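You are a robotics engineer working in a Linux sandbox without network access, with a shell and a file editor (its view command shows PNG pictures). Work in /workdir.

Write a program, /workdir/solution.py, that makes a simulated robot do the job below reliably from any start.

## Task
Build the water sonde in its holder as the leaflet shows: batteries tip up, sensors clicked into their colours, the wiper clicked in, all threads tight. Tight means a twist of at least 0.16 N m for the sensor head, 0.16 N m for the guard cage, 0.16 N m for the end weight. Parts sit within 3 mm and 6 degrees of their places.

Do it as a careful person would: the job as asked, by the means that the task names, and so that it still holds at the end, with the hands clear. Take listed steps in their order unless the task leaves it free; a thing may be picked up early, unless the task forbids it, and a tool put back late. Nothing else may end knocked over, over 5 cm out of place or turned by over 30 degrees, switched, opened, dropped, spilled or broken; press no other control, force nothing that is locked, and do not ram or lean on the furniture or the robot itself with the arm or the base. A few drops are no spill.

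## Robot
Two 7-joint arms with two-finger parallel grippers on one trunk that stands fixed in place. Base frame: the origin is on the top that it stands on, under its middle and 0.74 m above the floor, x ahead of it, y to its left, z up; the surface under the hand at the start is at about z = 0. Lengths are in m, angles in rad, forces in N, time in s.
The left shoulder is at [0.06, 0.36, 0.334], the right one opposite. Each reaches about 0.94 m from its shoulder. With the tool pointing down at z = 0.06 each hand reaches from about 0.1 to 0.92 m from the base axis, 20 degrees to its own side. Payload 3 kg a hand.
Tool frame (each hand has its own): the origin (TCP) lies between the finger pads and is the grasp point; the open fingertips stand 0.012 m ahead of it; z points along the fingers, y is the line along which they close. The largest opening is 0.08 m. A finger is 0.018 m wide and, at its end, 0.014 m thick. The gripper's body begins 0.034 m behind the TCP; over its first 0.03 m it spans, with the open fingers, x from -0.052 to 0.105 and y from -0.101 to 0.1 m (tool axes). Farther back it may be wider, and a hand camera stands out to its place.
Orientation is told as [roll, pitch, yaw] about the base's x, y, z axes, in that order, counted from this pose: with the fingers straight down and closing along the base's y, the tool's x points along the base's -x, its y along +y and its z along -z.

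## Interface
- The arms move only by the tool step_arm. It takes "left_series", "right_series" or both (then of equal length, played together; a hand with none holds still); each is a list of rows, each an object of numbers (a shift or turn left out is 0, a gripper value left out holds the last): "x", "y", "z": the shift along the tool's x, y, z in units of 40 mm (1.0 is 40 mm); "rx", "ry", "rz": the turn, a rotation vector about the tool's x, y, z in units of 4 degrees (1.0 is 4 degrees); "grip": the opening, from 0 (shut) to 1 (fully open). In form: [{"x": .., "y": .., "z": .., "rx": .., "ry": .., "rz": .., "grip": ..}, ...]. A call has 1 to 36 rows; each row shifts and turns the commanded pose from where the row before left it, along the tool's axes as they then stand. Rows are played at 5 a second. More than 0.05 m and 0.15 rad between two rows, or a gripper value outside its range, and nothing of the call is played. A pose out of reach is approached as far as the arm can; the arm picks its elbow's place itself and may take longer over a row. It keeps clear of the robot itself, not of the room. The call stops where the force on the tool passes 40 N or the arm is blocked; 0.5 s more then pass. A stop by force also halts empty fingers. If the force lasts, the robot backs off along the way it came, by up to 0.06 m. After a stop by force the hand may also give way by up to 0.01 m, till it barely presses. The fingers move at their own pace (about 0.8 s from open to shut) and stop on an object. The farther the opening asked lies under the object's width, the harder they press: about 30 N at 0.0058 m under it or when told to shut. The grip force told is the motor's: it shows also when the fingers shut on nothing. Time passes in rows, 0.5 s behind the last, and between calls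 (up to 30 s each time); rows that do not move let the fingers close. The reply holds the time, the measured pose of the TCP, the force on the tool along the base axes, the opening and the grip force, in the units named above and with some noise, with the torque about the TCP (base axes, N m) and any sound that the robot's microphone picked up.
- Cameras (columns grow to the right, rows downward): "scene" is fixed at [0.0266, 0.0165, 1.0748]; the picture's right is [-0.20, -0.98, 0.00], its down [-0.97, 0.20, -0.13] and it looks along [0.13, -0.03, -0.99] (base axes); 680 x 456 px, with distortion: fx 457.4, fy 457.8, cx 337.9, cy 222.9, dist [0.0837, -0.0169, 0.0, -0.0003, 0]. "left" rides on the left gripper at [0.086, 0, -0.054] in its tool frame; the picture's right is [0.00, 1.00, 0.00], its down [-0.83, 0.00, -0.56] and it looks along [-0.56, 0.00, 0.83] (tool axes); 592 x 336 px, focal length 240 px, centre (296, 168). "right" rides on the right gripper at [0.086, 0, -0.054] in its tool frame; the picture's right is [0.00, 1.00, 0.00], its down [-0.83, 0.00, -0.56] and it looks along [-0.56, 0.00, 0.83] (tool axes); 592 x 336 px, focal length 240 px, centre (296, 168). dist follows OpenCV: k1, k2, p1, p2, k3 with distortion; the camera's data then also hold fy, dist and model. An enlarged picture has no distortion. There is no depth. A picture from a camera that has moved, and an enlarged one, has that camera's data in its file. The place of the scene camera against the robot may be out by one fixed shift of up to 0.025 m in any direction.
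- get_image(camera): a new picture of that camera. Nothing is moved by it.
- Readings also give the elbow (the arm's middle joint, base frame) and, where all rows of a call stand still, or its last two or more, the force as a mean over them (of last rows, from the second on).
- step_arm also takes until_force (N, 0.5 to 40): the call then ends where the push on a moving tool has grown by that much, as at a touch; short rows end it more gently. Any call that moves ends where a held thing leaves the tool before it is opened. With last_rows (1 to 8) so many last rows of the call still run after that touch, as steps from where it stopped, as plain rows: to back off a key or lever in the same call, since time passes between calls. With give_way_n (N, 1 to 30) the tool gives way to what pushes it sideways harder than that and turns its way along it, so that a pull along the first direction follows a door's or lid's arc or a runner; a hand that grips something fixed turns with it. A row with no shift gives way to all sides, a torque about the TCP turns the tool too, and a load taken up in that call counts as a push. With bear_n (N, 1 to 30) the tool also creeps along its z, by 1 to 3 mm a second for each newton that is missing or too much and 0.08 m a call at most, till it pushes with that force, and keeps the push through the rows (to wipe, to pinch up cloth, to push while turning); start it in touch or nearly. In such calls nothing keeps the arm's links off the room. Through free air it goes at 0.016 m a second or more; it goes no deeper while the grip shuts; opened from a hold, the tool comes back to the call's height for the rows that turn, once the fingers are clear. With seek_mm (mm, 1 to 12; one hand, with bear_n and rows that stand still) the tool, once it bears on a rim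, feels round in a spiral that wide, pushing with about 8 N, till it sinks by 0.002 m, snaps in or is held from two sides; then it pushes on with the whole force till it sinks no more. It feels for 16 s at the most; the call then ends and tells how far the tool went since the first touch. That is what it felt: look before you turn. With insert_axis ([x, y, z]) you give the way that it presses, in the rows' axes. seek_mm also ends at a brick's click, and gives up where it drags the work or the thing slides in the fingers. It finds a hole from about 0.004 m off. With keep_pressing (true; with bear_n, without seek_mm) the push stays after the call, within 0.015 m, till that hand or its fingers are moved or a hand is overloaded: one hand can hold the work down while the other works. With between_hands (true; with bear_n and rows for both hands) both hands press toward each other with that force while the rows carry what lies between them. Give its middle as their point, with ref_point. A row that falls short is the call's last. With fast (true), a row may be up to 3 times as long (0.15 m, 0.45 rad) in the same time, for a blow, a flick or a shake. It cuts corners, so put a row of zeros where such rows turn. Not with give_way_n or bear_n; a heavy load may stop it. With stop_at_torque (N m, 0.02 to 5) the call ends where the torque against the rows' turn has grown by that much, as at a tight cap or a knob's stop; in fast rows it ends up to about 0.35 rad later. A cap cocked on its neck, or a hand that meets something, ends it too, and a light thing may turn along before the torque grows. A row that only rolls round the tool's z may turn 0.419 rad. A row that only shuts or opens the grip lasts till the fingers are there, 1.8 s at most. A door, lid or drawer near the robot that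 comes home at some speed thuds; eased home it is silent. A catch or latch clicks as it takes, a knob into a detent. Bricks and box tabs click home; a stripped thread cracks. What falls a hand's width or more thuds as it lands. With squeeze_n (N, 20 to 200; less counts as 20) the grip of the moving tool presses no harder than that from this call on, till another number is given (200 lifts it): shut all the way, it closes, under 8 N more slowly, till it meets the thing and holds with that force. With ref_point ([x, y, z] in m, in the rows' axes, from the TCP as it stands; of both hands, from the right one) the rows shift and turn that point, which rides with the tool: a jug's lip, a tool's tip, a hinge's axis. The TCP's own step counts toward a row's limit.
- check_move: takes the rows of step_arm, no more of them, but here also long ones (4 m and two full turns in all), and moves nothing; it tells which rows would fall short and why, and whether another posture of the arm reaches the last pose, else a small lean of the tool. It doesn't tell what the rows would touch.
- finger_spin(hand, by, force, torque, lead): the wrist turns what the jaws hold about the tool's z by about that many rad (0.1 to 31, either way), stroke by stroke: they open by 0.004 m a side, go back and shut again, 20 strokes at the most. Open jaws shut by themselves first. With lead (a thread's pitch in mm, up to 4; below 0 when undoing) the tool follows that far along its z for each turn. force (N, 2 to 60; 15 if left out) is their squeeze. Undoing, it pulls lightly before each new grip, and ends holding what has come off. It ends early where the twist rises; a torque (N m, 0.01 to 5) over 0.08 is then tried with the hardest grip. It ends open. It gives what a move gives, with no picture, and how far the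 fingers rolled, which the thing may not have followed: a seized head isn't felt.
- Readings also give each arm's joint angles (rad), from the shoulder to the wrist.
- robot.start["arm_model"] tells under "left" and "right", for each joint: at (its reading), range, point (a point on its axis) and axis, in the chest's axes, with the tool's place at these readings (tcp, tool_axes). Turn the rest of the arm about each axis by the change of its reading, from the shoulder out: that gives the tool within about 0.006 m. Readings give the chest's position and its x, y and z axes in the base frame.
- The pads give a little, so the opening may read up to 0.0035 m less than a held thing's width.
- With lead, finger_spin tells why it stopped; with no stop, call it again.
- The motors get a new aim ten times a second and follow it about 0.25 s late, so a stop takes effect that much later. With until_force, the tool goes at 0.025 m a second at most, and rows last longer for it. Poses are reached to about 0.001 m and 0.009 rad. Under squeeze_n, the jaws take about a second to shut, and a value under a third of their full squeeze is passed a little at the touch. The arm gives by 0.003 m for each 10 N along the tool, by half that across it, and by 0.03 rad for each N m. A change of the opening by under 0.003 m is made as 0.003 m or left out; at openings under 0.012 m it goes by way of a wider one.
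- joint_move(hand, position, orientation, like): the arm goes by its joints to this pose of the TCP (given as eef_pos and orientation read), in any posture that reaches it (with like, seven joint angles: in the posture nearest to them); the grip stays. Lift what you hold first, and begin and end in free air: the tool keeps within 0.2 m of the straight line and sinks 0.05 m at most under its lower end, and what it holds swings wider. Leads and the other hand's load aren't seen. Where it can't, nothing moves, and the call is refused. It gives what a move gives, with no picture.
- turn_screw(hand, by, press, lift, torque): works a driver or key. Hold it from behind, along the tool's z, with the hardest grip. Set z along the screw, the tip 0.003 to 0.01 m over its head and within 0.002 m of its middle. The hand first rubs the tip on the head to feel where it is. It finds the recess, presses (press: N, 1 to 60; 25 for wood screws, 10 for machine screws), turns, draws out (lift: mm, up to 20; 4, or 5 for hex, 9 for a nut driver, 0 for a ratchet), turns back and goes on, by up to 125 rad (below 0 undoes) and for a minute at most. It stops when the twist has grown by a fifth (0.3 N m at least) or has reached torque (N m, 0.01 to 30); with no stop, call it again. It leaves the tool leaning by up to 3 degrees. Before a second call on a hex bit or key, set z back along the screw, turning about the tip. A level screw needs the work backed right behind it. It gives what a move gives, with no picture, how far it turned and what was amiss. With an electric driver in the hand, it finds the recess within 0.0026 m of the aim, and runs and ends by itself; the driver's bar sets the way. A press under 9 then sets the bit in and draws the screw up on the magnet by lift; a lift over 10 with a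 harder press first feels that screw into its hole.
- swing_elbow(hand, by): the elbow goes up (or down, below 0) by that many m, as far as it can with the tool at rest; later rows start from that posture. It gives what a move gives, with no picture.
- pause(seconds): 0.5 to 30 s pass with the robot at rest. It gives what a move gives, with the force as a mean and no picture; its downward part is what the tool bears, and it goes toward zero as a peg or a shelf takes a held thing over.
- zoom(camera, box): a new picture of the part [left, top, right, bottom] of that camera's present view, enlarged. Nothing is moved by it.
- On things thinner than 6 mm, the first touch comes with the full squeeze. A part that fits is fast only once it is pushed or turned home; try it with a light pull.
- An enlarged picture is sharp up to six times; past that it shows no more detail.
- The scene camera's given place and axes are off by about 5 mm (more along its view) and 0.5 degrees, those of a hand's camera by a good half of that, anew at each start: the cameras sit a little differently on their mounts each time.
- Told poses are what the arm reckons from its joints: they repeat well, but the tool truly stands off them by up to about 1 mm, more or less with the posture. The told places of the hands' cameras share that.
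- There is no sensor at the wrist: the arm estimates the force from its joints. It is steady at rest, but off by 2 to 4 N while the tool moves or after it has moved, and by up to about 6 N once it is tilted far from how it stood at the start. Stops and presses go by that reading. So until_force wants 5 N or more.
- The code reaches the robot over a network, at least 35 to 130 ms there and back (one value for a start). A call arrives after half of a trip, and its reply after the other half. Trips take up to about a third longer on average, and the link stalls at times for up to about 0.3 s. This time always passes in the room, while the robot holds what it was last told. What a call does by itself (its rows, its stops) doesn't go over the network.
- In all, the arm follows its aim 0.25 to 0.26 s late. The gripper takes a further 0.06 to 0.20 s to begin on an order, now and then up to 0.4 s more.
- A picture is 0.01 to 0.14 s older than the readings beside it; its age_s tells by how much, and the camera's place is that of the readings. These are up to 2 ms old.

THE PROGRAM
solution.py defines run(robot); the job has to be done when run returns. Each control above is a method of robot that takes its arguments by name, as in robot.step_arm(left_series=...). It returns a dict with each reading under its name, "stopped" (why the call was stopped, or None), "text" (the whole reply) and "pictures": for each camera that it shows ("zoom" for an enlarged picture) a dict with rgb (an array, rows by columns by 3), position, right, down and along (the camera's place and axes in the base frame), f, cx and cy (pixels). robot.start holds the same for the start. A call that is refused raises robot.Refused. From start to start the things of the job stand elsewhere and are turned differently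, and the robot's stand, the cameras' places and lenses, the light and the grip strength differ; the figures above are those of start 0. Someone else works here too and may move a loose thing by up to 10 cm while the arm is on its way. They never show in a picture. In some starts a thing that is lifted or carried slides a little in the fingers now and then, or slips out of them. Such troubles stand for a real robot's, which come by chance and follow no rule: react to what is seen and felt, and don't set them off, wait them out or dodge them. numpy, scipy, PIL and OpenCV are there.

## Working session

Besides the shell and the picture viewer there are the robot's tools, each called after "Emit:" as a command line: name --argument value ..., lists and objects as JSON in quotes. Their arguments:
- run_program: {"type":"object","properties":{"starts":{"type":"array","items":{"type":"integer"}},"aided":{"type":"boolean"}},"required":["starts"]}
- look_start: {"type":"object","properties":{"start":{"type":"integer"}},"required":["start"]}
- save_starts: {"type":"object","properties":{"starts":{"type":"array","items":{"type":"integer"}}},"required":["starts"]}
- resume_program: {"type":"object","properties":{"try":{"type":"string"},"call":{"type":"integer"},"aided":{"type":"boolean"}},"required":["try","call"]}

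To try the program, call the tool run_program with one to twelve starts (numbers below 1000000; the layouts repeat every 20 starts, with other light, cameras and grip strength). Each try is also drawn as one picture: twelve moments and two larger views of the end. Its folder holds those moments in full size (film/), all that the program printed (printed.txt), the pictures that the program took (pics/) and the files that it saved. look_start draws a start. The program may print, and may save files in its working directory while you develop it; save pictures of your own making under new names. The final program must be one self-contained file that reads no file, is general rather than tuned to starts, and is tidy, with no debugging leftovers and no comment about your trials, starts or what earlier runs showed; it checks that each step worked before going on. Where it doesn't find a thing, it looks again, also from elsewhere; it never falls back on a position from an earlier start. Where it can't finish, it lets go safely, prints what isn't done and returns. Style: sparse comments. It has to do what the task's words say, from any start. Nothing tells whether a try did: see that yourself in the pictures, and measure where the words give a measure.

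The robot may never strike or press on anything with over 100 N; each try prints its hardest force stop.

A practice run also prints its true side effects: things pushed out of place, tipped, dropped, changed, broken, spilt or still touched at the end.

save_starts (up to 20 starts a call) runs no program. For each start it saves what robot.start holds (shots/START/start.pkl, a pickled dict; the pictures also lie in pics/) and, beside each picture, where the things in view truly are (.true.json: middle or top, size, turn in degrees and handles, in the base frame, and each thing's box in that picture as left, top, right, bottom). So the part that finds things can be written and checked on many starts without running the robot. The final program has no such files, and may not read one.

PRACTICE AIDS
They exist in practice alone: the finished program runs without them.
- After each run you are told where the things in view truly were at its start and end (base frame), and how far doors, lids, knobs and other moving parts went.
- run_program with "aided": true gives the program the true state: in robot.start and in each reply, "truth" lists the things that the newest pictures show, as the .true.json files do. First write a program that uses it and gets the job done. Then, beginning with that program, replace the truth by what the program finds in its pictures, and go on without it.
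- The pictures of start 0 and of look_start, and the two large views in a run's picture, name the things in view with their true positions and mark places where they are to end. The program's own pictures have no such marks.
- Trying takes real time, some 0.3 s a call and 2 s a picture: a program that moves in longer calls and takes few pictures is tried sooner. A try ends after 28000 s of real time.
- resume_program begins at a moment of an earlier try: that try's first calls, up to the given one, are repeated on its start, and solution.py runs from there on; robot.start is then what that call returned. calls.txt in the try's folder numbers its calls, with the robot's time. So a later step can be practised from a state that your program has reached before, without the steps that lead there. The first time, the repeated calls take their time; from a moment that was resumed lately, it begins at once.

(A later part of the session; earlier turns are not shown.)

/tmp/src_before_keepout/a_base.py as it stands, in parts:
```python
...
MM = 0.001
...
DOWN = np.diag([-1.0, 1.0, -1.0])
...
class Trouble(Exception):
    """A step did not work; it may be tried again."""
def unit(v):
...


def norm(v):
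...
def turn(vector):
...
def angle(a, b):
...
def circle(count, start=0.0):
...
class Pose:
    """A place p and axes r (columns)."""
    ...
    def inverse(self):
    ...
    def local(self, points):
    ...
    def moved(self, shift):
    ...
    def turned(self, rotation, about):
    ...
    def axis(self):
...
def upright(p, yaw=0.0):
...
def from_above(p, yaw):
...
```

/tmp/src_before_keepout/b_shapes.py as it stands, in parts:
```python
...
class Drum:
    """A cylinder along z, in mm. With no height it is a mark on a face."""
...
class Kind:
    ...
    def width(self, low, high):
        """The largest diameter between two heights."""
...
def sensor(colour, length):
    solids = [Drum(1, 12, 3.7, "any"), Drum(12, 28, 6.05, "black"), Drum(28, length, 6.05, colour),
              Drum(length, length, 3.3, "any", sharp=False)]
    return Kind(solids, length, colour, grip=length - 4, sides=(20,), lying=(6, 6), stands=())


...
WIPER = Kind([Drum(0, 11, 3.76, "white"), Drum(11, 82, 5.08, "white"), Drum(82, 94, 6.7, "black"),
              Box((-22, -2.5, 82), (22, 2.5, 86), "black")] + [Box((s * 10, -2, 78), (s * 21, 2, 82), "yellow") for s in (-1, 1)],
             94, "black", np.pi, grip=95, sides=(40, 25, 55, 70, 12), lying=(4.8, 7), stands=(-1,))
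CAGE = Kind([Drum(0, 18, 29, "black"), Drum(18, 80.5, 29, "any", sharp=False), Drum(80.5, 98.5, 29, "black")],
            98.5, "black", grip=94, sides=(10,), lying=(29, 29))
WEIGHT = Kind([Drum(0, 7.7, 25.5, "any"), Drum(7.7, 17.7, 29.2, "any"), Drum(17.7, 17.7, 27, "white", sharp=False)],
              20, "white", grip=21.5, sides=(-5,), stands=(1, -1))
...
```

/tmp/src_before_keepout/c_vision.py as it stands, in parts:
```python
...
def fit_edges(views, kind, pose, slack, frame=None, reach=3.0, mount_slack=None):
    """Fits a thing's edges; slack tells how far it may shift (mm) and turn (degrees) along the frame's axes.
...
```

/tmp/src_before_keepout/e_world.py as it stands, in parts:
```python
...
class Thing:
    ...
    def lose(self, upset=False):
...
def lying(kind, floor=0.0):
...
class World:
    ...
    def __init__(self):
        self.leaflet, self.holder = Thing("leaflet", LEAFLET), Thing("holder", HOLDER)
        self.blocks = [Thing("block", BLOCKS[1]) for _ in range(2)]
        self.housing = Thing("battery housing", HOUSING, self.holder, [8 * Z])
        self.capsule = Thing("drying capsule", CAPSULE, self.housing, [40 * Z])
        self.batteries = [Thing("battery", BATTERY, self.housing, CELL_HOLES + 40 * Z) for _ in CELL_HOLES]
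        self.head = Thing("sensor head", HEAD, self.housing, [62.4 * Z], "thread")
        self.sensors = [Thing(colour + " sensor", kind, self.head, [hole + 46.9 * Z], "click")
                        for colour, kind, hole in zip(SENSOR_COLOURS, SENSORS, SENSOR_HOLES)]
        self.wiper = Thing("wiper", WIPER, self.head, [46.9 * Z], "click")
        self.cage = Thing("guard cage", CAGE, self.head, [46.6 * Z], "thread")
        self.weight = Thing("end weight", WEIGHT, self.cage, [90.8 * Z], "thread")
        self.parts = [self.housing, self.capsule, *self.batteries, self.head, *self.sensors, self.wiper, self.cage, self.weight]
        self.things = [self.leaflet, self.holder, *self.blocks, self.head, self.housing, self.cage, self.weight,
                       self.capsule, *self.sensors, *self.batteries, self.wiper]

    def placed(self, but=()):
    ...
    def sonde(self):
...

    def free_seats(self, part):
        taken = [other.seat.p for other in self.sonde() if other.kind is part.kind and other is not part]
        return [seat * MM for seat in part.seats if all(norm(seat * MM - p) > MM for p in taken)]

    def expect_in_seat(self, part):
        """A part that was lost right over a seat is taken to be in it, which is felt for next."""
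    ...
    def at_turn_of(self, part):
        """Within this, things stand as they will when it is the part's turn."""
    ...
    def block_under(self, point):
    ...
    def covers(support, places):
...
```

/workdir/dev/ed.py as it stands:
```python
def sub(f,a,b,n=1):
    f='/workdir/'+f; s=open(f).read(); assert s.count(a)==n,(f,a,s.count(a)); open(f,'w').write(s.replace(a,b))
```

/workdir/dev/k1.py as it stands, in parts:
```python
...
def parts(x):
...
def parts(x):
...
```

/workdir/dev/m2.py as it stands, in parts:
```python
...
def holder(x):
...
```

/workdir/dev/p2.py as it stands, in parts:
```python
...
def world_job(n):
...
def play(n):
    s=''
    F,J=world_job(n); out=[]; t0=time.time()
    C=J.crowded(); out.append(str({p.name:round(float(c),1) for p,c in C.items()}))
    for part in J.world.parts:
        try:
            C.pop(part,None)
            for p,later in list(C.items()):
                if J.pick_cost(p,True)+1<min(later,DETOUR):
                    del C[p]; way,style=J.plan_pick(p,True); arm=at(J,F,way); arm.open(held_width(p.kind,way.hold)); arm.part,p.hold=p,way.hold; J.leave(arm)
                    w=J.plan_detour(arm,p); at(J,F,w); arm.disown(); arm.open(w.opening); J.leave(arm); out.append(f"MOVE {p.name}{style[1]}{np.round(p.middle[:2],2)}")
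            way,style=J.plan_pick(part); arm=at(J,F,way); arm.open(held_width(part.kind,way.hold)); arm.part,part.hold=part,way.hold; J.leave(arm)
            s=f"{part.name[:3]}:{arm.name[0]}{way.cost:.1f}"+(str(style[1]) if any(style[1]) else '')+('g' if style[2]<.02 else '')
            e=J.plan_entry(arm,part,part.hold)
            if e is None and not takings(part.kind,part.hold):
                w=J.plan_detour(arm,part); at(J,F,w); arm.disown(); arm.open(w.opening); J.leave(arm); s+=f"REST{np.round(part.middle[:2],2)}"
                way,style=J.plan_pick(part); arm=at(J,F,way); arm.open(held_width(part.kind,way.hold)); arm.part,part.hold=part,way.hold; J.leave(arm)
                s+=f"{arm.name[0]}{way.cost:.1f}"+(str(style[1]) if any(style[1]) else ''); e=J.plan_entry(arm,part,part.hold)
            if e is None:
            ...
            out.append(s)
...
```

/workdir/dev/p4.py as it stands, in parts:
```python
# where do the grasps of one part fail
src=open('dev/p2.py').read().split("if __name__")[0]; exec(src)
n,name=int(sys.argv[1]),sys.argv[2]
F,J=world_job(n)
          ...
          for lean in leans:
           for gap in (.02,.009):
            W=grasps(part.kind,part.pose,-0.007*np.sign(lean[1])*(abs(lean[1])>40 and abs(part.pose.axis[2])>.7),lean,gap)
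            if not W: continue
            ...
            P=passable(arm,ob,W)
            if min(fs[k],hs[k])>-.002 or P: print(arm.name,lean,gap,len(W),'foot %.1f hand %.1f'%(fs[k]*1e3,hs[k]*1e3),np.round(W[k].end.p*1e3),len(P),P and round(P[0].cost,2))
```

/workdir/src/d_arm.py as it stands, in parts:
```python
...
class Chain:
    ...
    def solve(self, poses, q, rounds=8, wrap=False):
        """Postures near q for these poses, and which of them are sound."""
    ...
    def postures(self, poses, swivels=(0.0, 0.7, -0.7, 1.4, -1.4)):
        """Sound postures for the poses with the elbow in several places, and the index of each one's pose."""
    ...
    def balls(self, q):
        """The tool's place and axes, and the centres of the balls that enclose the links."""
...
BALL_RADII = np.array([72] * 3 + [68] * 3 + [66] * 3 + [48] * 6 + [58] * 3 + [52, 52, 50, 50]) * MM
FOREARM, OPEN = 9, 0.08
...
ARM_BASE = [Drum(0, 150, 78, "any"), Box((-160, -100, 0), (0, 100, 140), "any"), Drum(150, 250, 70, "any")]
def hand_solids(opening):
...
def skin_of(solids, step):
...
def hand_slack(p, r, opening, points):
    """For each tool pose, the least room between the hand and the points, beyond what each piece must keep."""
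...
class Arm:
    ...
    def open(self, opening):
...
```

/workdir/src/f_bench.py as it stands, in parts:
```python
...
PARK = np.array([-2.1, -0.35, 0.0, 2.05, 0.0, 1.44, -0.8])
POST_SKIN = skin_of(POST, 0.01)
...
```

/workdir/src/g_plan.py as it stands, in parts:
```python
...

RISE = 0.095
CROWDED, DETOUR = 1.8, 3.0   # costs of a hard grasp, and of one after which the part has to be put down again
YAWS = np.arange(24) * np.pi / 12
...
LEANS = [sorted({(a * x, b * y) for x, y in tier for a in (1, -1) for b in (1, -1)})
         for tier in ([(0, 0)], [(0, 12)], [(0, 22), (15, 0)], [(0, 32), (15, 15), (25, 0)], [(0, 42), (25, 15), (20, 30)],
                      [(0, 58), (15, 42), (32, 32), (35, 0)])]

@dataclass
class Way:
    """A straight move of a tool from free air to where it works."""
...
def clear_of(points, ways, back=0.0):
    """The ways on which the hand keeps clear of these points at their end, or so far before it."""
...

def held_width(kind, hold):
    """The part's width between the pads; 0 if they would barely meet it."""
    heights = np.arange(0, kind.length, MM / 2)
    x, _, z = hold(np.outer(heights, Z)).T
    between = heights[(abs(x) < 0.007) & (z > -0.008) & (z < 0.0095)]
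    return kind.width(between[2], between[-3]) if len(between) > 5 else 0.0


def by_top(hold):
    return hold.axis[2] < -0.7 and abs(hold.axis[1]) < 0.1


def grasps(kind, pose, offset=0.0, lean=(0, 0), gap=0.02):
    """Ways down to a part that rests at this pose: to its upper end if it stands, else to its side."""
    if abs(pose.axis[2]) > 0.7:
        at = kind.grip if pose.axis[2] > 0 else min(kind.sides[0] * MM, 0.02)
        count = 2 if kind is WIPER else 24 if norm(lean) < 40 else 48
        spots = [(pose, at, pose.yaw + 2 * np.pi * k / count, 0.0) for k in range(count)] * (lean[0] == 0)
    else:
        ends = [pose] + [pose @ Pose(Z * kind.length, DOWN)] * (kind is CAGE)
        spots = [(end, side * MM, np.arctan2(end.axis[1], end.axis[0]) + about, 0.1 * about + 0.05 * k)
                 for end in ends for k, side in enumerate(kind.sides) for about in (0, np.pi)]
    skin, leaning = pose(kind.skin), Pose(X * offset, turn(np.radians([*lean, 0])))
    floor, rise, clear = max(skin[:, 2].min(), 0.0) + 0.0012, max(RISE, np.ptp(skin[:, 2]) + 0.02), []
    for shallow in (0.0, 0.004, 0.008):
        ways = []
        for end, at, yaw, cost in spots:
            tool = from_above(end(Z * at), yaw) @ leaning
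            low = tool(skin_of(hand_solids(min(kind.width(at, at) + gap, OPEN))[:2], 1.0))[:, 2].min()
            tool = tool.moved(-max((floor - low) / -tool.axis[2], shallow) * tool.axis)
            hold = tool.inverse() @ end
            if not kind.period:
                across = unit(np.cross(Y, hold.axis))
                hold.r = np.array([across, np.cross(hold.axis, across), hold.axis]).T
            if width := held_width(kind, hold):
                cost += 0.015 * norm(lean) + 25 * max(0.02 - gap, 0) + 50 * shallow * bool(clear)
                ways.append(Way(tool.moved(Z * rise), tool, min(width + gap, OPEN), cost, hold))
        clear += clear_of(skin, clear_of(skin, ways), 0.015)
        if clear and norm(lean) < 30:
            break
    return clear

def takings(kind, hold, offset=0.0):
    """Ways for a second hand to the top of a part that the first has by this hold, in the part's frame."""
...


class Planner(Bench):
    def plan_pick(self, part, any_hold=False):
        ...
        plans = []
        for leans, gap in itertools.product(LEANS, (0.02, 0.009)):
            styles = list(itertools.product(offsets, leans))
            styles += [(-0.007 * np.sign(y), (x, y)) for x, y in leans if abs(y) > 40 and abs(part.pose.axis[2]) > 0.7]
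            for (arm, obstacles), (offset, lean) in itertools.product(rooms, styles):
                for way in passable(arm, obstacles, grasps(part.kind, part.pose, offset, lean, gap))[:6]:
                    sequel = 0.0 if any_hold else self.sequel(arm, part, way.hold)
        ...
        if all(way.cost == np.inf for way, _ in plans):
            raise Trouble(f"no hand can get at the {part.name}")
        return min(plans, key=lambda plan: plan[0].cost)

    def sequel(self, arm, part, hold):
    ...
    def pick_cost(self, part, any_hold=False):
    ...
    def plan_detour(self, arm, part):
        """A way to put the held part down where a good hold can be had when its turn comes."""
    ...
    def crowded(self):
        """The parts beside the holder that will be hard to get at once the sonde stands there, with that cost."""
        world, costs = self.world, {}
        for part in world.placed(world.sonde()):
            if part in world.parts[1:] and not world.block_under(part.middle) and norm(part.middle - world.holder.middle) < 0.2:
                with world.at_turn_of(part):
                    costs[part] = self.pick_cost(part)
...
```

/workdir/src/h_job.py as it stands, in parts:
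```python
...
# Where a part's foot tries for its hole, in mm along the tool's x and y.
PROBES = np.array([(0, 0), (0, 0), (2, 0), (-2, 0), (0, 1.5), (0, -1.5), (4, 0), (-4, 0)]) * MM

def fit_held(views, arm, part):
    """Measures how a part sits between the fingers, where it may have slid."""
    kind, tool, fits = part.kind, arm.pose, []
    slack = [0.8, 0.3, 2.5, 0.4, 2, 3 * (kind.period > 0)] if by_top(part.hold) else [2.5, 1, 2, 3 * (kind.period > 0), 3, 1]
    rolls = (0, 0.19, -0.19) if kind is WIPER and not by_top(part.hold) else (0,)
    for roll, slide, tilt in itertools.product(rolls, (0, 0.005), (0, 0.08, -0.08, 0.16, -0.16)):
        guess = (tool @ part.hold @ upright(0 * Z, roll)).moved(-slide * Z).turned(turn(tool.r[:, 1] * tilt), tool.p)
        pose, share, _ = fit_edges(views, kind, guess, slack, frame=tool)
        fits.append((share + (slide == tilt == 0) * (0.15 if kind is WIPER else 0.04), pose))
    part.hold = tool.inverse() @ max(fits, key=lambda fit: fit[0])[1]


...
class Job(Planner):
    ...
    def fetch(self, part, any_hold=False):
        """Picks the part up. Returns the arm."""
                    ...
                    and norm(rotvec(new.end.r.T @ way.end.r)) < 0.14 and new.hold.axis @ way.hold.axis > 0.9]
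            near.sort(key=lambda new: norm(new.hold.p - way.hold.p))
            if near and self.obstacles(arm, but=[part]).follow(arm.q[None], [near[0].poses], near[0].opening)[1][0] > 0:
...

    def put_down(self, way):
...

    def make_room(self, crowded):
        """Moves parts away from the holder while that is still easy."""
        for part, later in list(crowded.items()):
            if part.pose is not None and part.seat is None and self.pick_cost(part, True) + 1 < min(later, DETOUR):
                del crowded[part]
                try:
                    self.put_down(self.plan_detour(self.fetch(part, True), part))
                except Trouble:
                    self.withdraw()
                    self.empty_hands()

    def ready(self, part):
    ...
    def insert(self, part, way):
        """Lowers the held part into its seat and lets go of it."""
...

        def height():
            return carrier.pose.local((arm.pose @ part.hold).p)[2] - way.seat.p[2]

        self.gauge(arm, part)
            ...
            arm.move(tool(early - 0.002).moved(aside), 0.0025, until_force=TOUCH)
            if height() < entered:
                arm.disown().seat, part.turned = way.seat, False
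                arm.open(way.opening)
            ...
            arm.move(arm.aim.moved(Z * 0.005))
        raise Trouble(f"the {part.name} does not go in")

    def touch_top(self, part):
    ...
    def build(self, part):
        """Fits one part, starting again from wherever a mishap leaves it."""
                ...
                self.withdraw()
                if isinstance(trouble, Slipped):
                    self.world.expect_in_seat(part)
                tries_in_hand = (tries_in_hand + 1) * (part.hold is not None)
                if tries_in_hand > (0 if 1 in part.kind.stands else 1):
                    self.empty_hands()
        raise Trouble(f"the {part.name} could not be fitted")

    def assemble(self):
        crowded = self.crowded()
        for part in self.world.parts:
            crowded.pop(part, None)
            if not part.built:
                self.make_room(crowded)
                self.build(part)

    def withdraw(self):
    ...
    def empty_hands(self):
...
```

View /workdir/v/m.png

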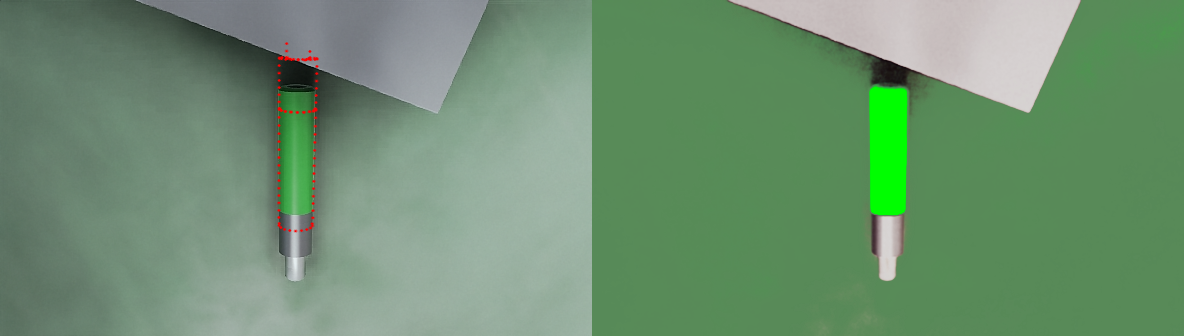

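```bash
cd /workdir && python3 - <<'E'
import sys; sys.path.insert(0,'dev')
from ed import sub
sub('src/b_shapes.py','Drum(12, 28, 6.05, "black")','Drum(12, 28, 6.05, "plain")')
# planner
s=open('src/g_plan.py').read()
a=s.index('def held_width('); b=s.index('def takings(')
s=s[:a]+'''def held_width(kind, hold):
    """The part's width between the pads; 0 if they would barely meet it."""
    if abs(hold.axis[1]) > 0.9:
        return kind.length * (kind.length < OPEN - 0.002)
    heights = np.arange(0, kind.length, MM / 2)
    x, _, z = hold(np.outer(heights, Z)).T
    between = heights[(abs(x) < 0.0075) & (z > -0.008) & (z < 0.0095)]
    return kind.width(between[2], between[-3]) if len(between) > 5 else 0.0


def by_top(hold):
    return hold.axis[2] < -0.7 and abs(hold.axis[1]) < 0.1


def grasps(kind, pose, offset=0.0, lean=(0, 0), gap=0.02):
    """Ways down to a resting part: to its upper end if it stands, else to its side or, with an offset, to both its ends."""
    stands, bearing = abs(pose.axis[2]) > 0.7, np.arctan2(pose.axis[1], pose.axis[0])
    if stands:
        at = kind.grip if pose.axis[2] > 0 else min(kind.sides[0] * MM, 0.02)
        count = 2 if kind is WIPER else 24 if norm(lean) < 40 else 48
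        spots = [(pose, at, pose.yaw + 2 * np.pi * k / count, 0.0) for k in range(count)]
    elif offset:
        spots = [(pose, kind.length / 2, bearing + about, 0.0) for about in (-np.pi / 2, np.pi / 2)]
    else:
        ends = [(pose, bearing)] + [(pose @ Pose(Z * kind.length, DOWN), bearing + np.pi)] * (kind is CAGE)
        spots = [(end, side * MM, yaw + about, 0.1 * about + 0.05 * k)
                 for end, yaw in ends for k, side in enumerate(kind.sides) for about in (0, np.pi)]
    if lean[0] and (stands or offset):
        return []
    skin, leaning = pose(kind.skin), Pose(X * offset, turn(np.radians([*lean, 0])))
    floor, rise, clear = max(skin[:, 2].min(), 0.0) + 0.0012, max(RISE, np.ptp(skin[:, 2]) + 0.02), []
    # From straight above, the fingers of a hand that leans far back would hide the part from its camera.
    slant = 0.06 * (lean[1] > 30 and floor < 0.004)
    for shallow in (0.0, 0.004, 0.008):
        ways = []
        for end, at, yaw, cost in spots:
            tool = from_above(end(Z * at), yaw) @ leaning
            low = tool(skin_of(hand_solids(min(kind.width(at, at) + gap, OPEN))[:2], 1.0))[:, 2].min()
            tool = tool.moved(-max((floor - low) / -tool.axis[2], shallow) * tool.axis)
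            hold = tool.inverse() @ end
            if not kind.period and abs(hold.axis[1]) < 0.9:
                across = unit(np.cross(Y, hold.axis))
                hold.r = np.array([across, np.cross(hold.axis, across), hold.axis]).T
            if width := held_width(kind, hold):
                cost += 0.015 * norm(lean) + 25 * max(0.02 - gap, 0) + 50 * shallow * bool(clear) + 0.5 * (abs(offset) == WIDE)
                start = tool.moved(Z * (rise - slant / 2) - slant * tool.axis)
                ways.append(Way(start, tool, min(width + gap, OPEN), cost, hold))
        clear += clear_of(skin, clear_of(skin, ways), 0.015)
        if clear and norm(lean) < 30:
            break
    return clear


'''+s[b:]
open('src/g_plan.py','w').write(s)
sub('src/g_plan.py','RISE = 0.095\n','RISE, WIDE = 0.095, 0.007    # the lift after a grasp, and the farthest that a part is held off its axis\n')
sub('src/g_plan.py','''        for leans, gap in itertools.product(LEANS, (0.02, 0.009)):
            styles = list(itertools.product(offsets, leans))
            styles += [(-0.007 * np.sign(y), (x, y)) for x, y in leans if abs(y) > 40 and abs(part.pose.axis[2]) > 0.7]
            for (arm, obstacles), (offset, lean) in itertools.product(rooms, styles):
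''','''        for shifts, leans, gap in itertools.product((offsets, (WIDE, -WIDE)), LEANS, (0.02, 0.009)):
            for (arm, obstacles), offset, lean in itertools.product(rooms, shifts, leans):
''')
sub('src/g_plan.py','''            raise Trouble(f"no hand can get at the {part.name}")
        return min(plans, key=lambda plan: plan[0].cost)
''','''            raise HemmedIn(f"no hand can get at the {part.name}")
        return min(plans, key=lambda plan: plan[0].cost)
''')
sub('src/g_plan.py','''@dataclass
class Way:''','''class HemmedIn(Trouble):
    """There is no room for a grasp."""


@dataclass
class Way:''')
# job
sub('src/h_job.py','(4, 0), (-4, 0)]','(4, 0), (-4, 0), (6, 0), (-6, 0)]')
sub('src/h_job.py','''itertools.product(rolls, (0, 0.005), (0, 0.08, -0.08, 0.16, -0.16)):
        guess = (tool @ part.hold @ upright(0 * Z, roll)).moved(-slide * Z).turned(turn(tool.r[:, 1] * tilt), tool.p)
        pose, share, _ = fit_edges(views, kind, guess, slack, frame=tool)
        fits.append((share + (slide == tilt == 0) * (0.15 if kind is WIPER else 0.04), pose))
''','''itertools.product(rolls, (0, 0.004, 0.008), (0, 0.08, -0.08, 0.16, -0.16)):
        guess = (before @ upright(0 * Z, roll)).moved(-slide * Z).turned(turn(tool.r[:, 1] * tilt), tool.p)
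        pose, share, _ = fit_edges(views, kind, guess, slack, frame=tool)
        doubt = 6 * abs(pose.p[2] - before.p[2]) + 0.35 * angle(pose.axis, before.axis) + 0.08 * bool(slide or tilt)
        fits.append((share - doubt, pose))
''')
sub('src/h_job.py','    kind, tool, fits = part.kind, arm.pose, []\n','    kind, tool, before, fits = part.kind, arm.pose, arm.pose @ part.hold, []\n')
sub('src/h_job.py','''        def height():
            return carrier.pose.local((arm.pose @ part.hold).p)[2] - way.seat.p[2]
''','''        def height(hold=None):
            return carrier.pose.local((arm.pose @ (hold or part.hold)).p)[2] - way.seat.p[2]
''')
sub('src/h_job.py','''            if height() < entered:
''','''            # A slim part falls if it is let go on the rim, so it has to be in whether it has slid or not.
            if height() < entered and (part.joint == "thread" or height(way.hold) < entered):
''')
sub('src/h_job.py','''        raise Trouble(f"the {part.name} does not go in")
''','''        part.hold = way.hold
        raise Trouble(f"the {part.name} does not go in")
''')
sub('src/h_job.py','''    def make_room(self, crowded):
        """Moves parts away from the holder while that is still easy."""
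        for part, later in list(crowded.items()):
            if part.pose is not None and part.seat is None and self.pick_cost(part, True) + 1 < min(later, DETOUR):
                del crowded[part]
                try:
                    self.put_down(self.plan_detour(self.fetch(part, True), part))
                except Trouble:
                    self.withdraw()
                    self.empty_hands()
''','''    def set_aside(self, part):
        try:
            self.put_down(self.plan_detour(self.fetch(part, True), part))
        except Trouble:
            self.withdraw()
            self.empty_hands()

    def make_room(self, crowded):
        """Moves parts away from the holder while that is still easier than it will be."""
        for part, later in list(crowded.items()):
            if part in self.world.loose() and self.pick_cost(part, True) + 1 < later:
                del crowded[part]
                self.set_aside(part)

    def clear_round(self, part):
        """Moves the part's nearest neighbour away. With none to move, the part is to be looked for anew."""
        for other in sorted(self.world.loose(), key=lambda other: norm(other.middle - part.middle)):
            if other is not part and norm(other.middle - part.middle) < 0.14 and self.pick_cost(other, True) < np.inf:
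                return self.set_aside(other)
        if part.seat is None:
            part.lose()
''')
sub('src/h_job.py','''                if isinstance(trouble, Slipped):
                    self.world.expect_in_seat(part)
''','''                if isinstance(trouble, Slipped):
                    self.world.expect_in_seat(part)
                if isinstance(trouble, HemmedIn):
                    self.clear_round(part)
''')
sub('src/h_job.py','''        for part in self.world.parts:
            crowded.pop(part, None)
            if not part.built:
                self.make_room(crowded)
                self.build(part)
''','''        for step in self.world.steps:
            while left := [part for part in step if not part.built]:
                handy = (part for part in left if len(left) == 1 or part.pose is None or self.pick_cost(part) < DETOUR)
                part = next(handy, left[0])
                crowded.pop(part, None)
                self.make_room(crowded)
                self.build(part)
''')
sub('src/e_world.py','''        self.parts = [self.housing, self.capsule, *self.batteries, self.head, *self.sensors, self.wiper, self.cage, self.weight]
''','''        self.steps = [[self.housing], [self.capsule], self.batteries, [self.head], self.sensors, [self.wiper], [self.cage], [self.weight]]
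        self.parts = sum(self.steps, [])
''')
sub('src/e_world.py','''    def free_seats(self, part):''','''    def loose(self):
        """The parts that rest on the bare table."""
        return [part for part in self.placed(self.sonde()) if part in self.parts and not self.block_under(part.middle)]

    def free_seats(self, part):''')
sub('src/g_plan.py','''        for part in world.placed(world.sonde()):
            if part in world.parts[1:] and not world.block_under(part.middle) and norm(part.middle - world.holder.middle) < 0.2:
''','''        for part in world.loose():
            if part is not world.housing and norm(part.middle - world.holder.middle) < 0.2:
''')
sub('dev/p2.py','''    for part in J.world.parts:
        try:
''','''    def order():
        for step in J.world.steps:
            while left:=[p for p in step if p.seat is None]:
                yield next((p for p in left if len(left)==1 or J.pick_cost(p)<DETOUR),left[0])
    for part in order():
        try:
''')
sub('dev/p2.py','<min(later,DETOUR)','<later')
sub('dev/p4.py','W=grasps(part.kind,part.pose,-0.007*np.sign(lean[1])*(abs(lean[1])>40 and abs(part.pose.axis[2])>.7),lean,gap)','W=grasps(part.kind,part.pose,off,lean,gap)')
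sub('dev/p4.py','for gap in (.02,.009):','for gap,off in itertools.product((.02,),(0,.007,-.007)):')
sub('dev/p4.py','print(arm.name,lean,gap,','print(arm.name,lean,off,')
E
(python3 dev/p2.py 2 6 & python3 dev/p2.py 11 0; wait)
```

```text
11 {} bat:r0.2/0.0 dry:r0.0/0.0 bat:r0.5/0.5 bat:r0.5/0.5 bat:r1.7(0, -22)/1.0 bat:l0.6/0.5 sen:l0.0/0.0 l5.3 yel:l0.4/-0.1 gre:l1.2(0, -22)/0.3 whi:l0.2/-0.0 red:l1.0(0, -12)/0.5 wip:r0.6>z0.22,0.5/0.4 gua:l1.2(-25, -15)>z0.30,0.2/0.0 r5.3 end:l1.1(0, 12)/0.6 l5.3 sim 406s cpu 192
2 {'end weight': inf} bat:r0.2/0.0 dry:r0.0/0.0 bat:r0.5/0.5 bat:r0.6/0.5 bat:r0.6/0.6 bat:r1.8(0, -12)/1.3 sen:r0.3/0.0 r5.3 red:l1.0/0.3 yel:l0.6/0.3 gre:l0.0/-0.0 whi:l0.3/0.3 wip:l1.3g>z0.21,0.6/0.5 gua:r0.7>z0.30,0.3/0.1 l5.3 !!gua:r0.7>z0.30,0.3/0.1 l5.3 end weight: no hand can get at the end weight sim 349s cpu 197
0 {'guard cage': inf} MOVE guard cage(0, 0)[ 0.42 -0.45] bat:r1.0(0, -22)/0.1 dry:r0.0/0.0 bat:r0.5/0.5 bat:r0.5/0.5 bat:r0.5/0.5 bat:r0.9/0.9 sen:r1.1/0.0 r5.3 red:l0.6/-0.2 yel:l0.2/-0.0 gre:l-0.0/-0.1 whi:l0.2/0.1 wip:l4.0(0, 42)REST[0.41 0.44]l1.1>z0.22,0.5/0.4 gua:r0.9>z0.22,0.6/0.0 l5.3 end:l0.7/0.5 l5.3 sim 431s cpu 29
6 {} bat:l0.2/0.0 dry:r0.2/0.0 bat:r0.5/0.5 bat:r0.8/0.5 bat:r0.5/0.5 bat:r5.0(0, 58)REST[ 0.49 -0.45]r0.9/0.9 sen:l0.2/0.0 l5.3 red:l0.5/-0.2 yel:l0.2/-0.0 gre:l0.3/0.3 whi:l0.2/0.2 wip:l0.5>z0.22,0.5/0.5 gua:r1.2(15, 0)>z0.30,0.3/0.0 l5.3 end:r0.9/0.6 r5.3 sim 431s cpu 72
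```

```bash
cd /workdir && cat > dev/p5.py <<'E'
src=open('dev/p2.py').read().split("if __name__")[0]; exec(src)
import collections
n,name=int(sys.argv[1]),sys.argv[2]
F,J=world_job(n)
part=[p for p in J.world.parts if p.name==name][-1]
with J.world.at_turn_of(part):
    for arm in J.arms:
        ob=J.obstacles(arm,PARK,[part]); res=[]
        for lean in sum(LEANS,[]):
          for off in (0,.007,-.007):
            W=grasps(part.kind,part.pose,off,lean,.02)
            if not W: continue
            p=np.array([w.end.p for w in W]); r=np.array([w.end.r for w in W])
            hs=hand_slack(p,r,W[0].opening,ob.points); W=[w for w,h in zip(W,hs) if h>-.006]
            if not W: continue
            q,ix=arm.chain.postures([w.start for w in W])
            for qq,k in zip(q,ix):
                w=W[k]; Q=[];ok=True
                for P in w.poses:
                    qq,s=arm.chain.solve([P],qq,5); Q.append(qq[0]); ok&=s[0]
                if not ok: continue
                Q=np.array(Q); p,r,balls=arm.chain.balls(Q)
                g=np.hstack([ob.others.query(balls[:,:FOREARM])[0],ob.all.query(balls[:,FOREARM:])[0]])-BALL_RADII-.008
                fl=(p[:,2,None]+r[:,2]@skin_of(hand_solids(w.opening),1.).T).min(); hs=hand_slack(p,r,w.opening,ob.points)
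                res.append((min(g.min(),hs.min(),fl if fl<0 else 1),lean,off,round(np.degrees(np.arctan2(-w.end.r[1,0],-w.end.r[0,0]))),'ball',np.unravel_index(g.argmin(),g.shape)[1].item(),round(g.min()*1e3,1),'hand',np.round(hs*1e3,1),'floor',round(fl*1e3,1)))
        for x in sorted(res,key=lambda x:-x[0])[:6]: print(arm.name,*x[1:])
E
python3 dev/p5.py 2 "end weight"; ls runs/033_start102/pics | head -40 | tr '\n' ' '
```

```text
left (0, -22) 0.007 -150 ball 11 3.1 hand [22.3 22.4  5.7 -0.4  3.4] floor 7.0
left (0, -22) 0.007 -150 ball 11 2.4 hand [22.3 22.4  5.7 -0.4  3.4] floor 7.0
left (0, -32) 0 -150 ball 18 -1.3 hand [13.5  7.9  8.   4.4  2.4] floor -2.4
left (0, -32) 0 -150 ball 18 -1.3 hand [13.5  7.9  8.   4.4  2.4] floor -2.4
left (0, -32) 0 -105 ball 11 23.8 hand [14.6 14.1 10.2 -2.1 -1.7] floor -2.4
left (0, -32) 0 -150 ball 18 -1.3 hand [13.5  7.9  8.   4.4  2.4] floor -2.4
right (0, -22) 0.007 -150 ball 11 12.5 hand [22.3 22.4  5.7 -0.4  3.4] floor 7.0
right (0, -22) 0.007 -135 ball 11 3.1 hand [10.4  2.8  2.  -1.9  2.2] floor 7.0
right (0, 32) -0.007 90 ball 11 4.1 hand [39.6 32.1 23.4 -0.1 -2.2] floor 6.6
right (0, 32) -0.007 90 ball 15 7.3 hand [39.6 32.1 23.4 -0.1 -2.2] floor 6.6
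right (0, -32) 0 -150 ball 18 -1.4 hand [13.5  7.9  8.   4.4  2.4] floor -2.4
right (0, 58) 0 75 ball 12 -2.4 hand [20.1  6.9 16.4 24.1  5.2] floor -3.3
000_left.json 000_left.png 000_right.json 000_right.png 000_scene.json 000_scene.png 006_zoom.json 006_zoom.png 007_zoom.json 007_zoom.png 008_zoom.json 008_zoom.png 009_zoom.json 009_zoom.png 012_zoom.json 012_zoom.png 013_zoom.json 013_zoom.png 014_zoom.json 014_zoom.png 015_zoom.json 015_zoom.png 023_zoom.json 023_zoom.png 026_zoom.json 026_zoom.png 030_zoom.json 030_zoom.png 034_zoom.json 034_zoom.png 037_zoom.json 037_zoom.png 041_zoom.json 041_zoom.png 051_zoom.json 051_zoom.png 054_zoom.json 054_zoom.png 058_zoom.json 058_zoom.png 
```

View /workdir/runs/033_start102/film/11_1262s.png

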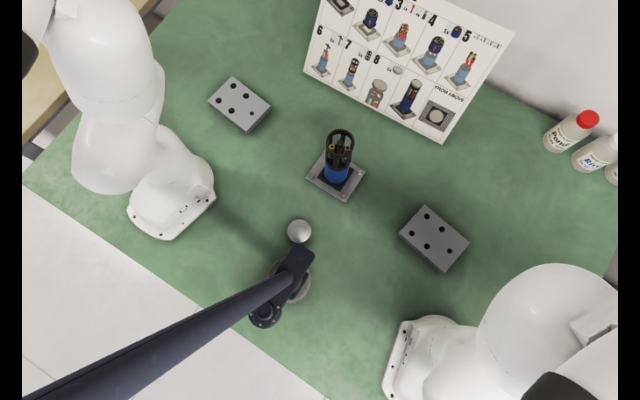

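```bash
cd /workdir && python3 - <<'E'
import sys; sys.path.insert(0,'dev')
from ed import sub
sub('src/g_plan.py','''    # From straight above, the fingers of a hand that leans far back would hide the part from its camera.
    slant = 0.06 * (lean[1] > 30 and floor < 0.004)
''','''    # A leaning hand may come in aslant. It has to where its fingers would else hide the part from its camera.
    slants = [0.0] if floor > 0.004 or norm(lean) < 20 else [0.06] + [0.0] * (lean[1] < 30)
''')
sub('src/g_plan.py','''                start = tool.moved(Z * (rise - slant / 2) - slant * tool.axis)
                ways.append(Way(start, tool, min(width + gap, OPEN), cost, hold))
''','''                ways += [Way(tool.moved(Z * (rise - 0.6 * slant) - slant * tool.axis), tool, min(width + gap, OPEN), cost + slant, hold)
                         for slant in slants]
''')
sub('src/h_job.py','near.sort(key=lambda new: norm(new.hold.p - way.hold.p))','near.sort(key=lambda new: norm(new.hold.p - way.hold.p) + norm(new.start.p - new.end.p - way.start.p + way.end.p))')
E
python3 dev/p5.py 2 "end weight" | head -12
cat > dev/p6.py <<'E'
# Monte Carlo: parts displaced by the person (mode m) or dropped against something (mode d)
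src=open('dev/p2.py').read().split("if __name__")[0]; exec(src)
import os
mode,seed,count=sys.argv[1],int(sys.argv[2]),int(sys.argv[3]); rng=np.random.default_rng(seed)
W=[int(f[:-4]) for f in os.listdir('worlds')]; res=[]
for it in range(count):
    n=rng.choice(W); F,J=world_job(n); w=J.world
    cand=[p for p in w.parts if mode=='d' and p.kind is not WEIGHT or not w.block_under(p.middle)]
    part=cand[rng.integers(len(cand))]
    with w.at_turn_of(part):
        pts={t.name:t.skin for t in w.placed([part])}; pts['post']=POST_SKIN
        for a in J.arms: pts['base'+a.name[0]]=skin_of(ARM_BASE[:2],.01)+a.chain.shoulder*[1,1,0]
        T={k:cKDTree(v) for k,v in pts.items()}; gap=lambda P:min((t.query(P(part.kind.skin[::2]))[0].min(),k) for k,t in T.items())
        inside=lambda P:any(w.covers(b,P(part.kind.skin[::5])).any() for b in w.blocks+[w.holder])
        for _ in range(500):
            sh=circle(1,rng.uniform(0,7))[0]*rng.uniform(.03,.1 if mode=='m' else .15)
            P=part.pose.moved(sh) if mode=='m' else upright(part.middle*[1,1,0]+sh,rng.uniform(0,7))@lying(part.kind)[0]
            g,k=gap(P)
            if not inside(P) and P.p[0]>.05 and (g>.012 if mode=='m' else g>.003 and (it%2 or g<.006)): break
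        else: continue
        part.pose=P; t=time.time(); c=J.pick_cost(part); res.append(c)
        if c==np.inf:
            nb=[o.name for o in w.loose() if o is not part and norm(o.middle-part.middle)<.14]
            keep=[(o,o.pose) for o in w.loose() if o is not part and norm(o.middle-part.middle)<.14]
            for o,_ in keep: o.pose=None
            c2=J.pick_cost(part) if keep else c
            for o,p in keep: o.pose=p
            print(n,part.name,np.round(part.middle*1e3),'yaw',round(np.degrees(np.arctan2(P.axis[1],P.axis[0]))),'near',k,round(g*1e3),'cleared',len(nb),round(c2,1),f'{time.time()-t:.0f}s',flush=True)
res=np.array(res); print(mode,len(res),'inf',(res==np.inf).sum(),'detour',((res>=3)&(res<np.inf)).sum())
E
(timeout 560 python3 dev/p6.py m 0 100 > /tmp/m.txt & timeout 560 python3 dev/p6.py d 1 80 > /tmp/d.txt; wait); cat /tmp/m.txt /tmp/d.txt
```

```text
left (0, -22) 0.007 -150 ball 11 2.4 hand [18.6 13.1 12.5  5.1  3.4] floor 7.0
left (0, -22) 0.007 -150 ball 11 3.1 hand [22.3 22.4  5.7 -0.4  3.4] floor 7.0
left (0, -22) 0.007 -150 ball 11 2.4 hand [22.3 22.4  5.7 -0.4  3.4] floor 7.0
left (0, -22) 0 -150 ball 11 2.2 hand [21.9 19.6 16.4 -1.8 -1.8] floor 7.0
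left (0, -32) 0 -150 ball 18 -1.3 hand [13.5  7.9  8.   4.4  2.4] floor -2.4
left (0, -32) 0 -150 ball 18 -1.3 hand [13.5  7.9  8.   4.4  2.4] floor -2.4
right (0, -22) 0.007 -150 ball 19 16.0 hand [18.6 13.1 12.5  5.1  3.4] floor 7.0
right (0, -22) 0.007 -150 ball 11 12.5 hand [22.3 22.4  5.7 -0.4  3.4] floor 7.0
right (0, -22) 0.007 -120 ball 11 -1.4 hand [ 9.8  9.8  9.8 -0.2 -0.3] floor 7.0
right (0, -22) 0 -150 ball 17 13.1 hand [21.9 19.6 16.4 -1.8 -1.8] floor 7.0
right (0, -22) 0.007 -135 ball 11 3.1 hand [10.4  2.8  2.  -1.9  2.2] floor 7.0
right (0, 32) -0.007 90 ball 11 5.4 hand [39.6 32.2 20.9 -0.1 -2.2] floor 6.6
0 battery housing [158. 280.  37.] yaw 0 near basel 15 cleared 1 1.7 8s
2 guard cage [462. -90.  29.] yaw 94 near leaflet 14 cleared 0 inf 1s
m 100 inf 2 detour 3
4 red sensor [ 379. -380.    6.] yaw -8 near block 5 cleared 1 4.7 2s
4 battery [600.  72.   7.] yaw 105 near leaflet 23 cleared 0 inf 1sTraceback (most recent call last):
  File "/workdir/dev/p6.py", line 17, in <module>
    P=part.pose.moved(sh) if mode=='m' else upright(part.middle*[1,1,0]+sh,rng.uniform(0,7))@lying(part.kind)[0]
                                                                                             ~~~~~~~~~~~~~~~~^^^
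IndexError: list index out of range
```

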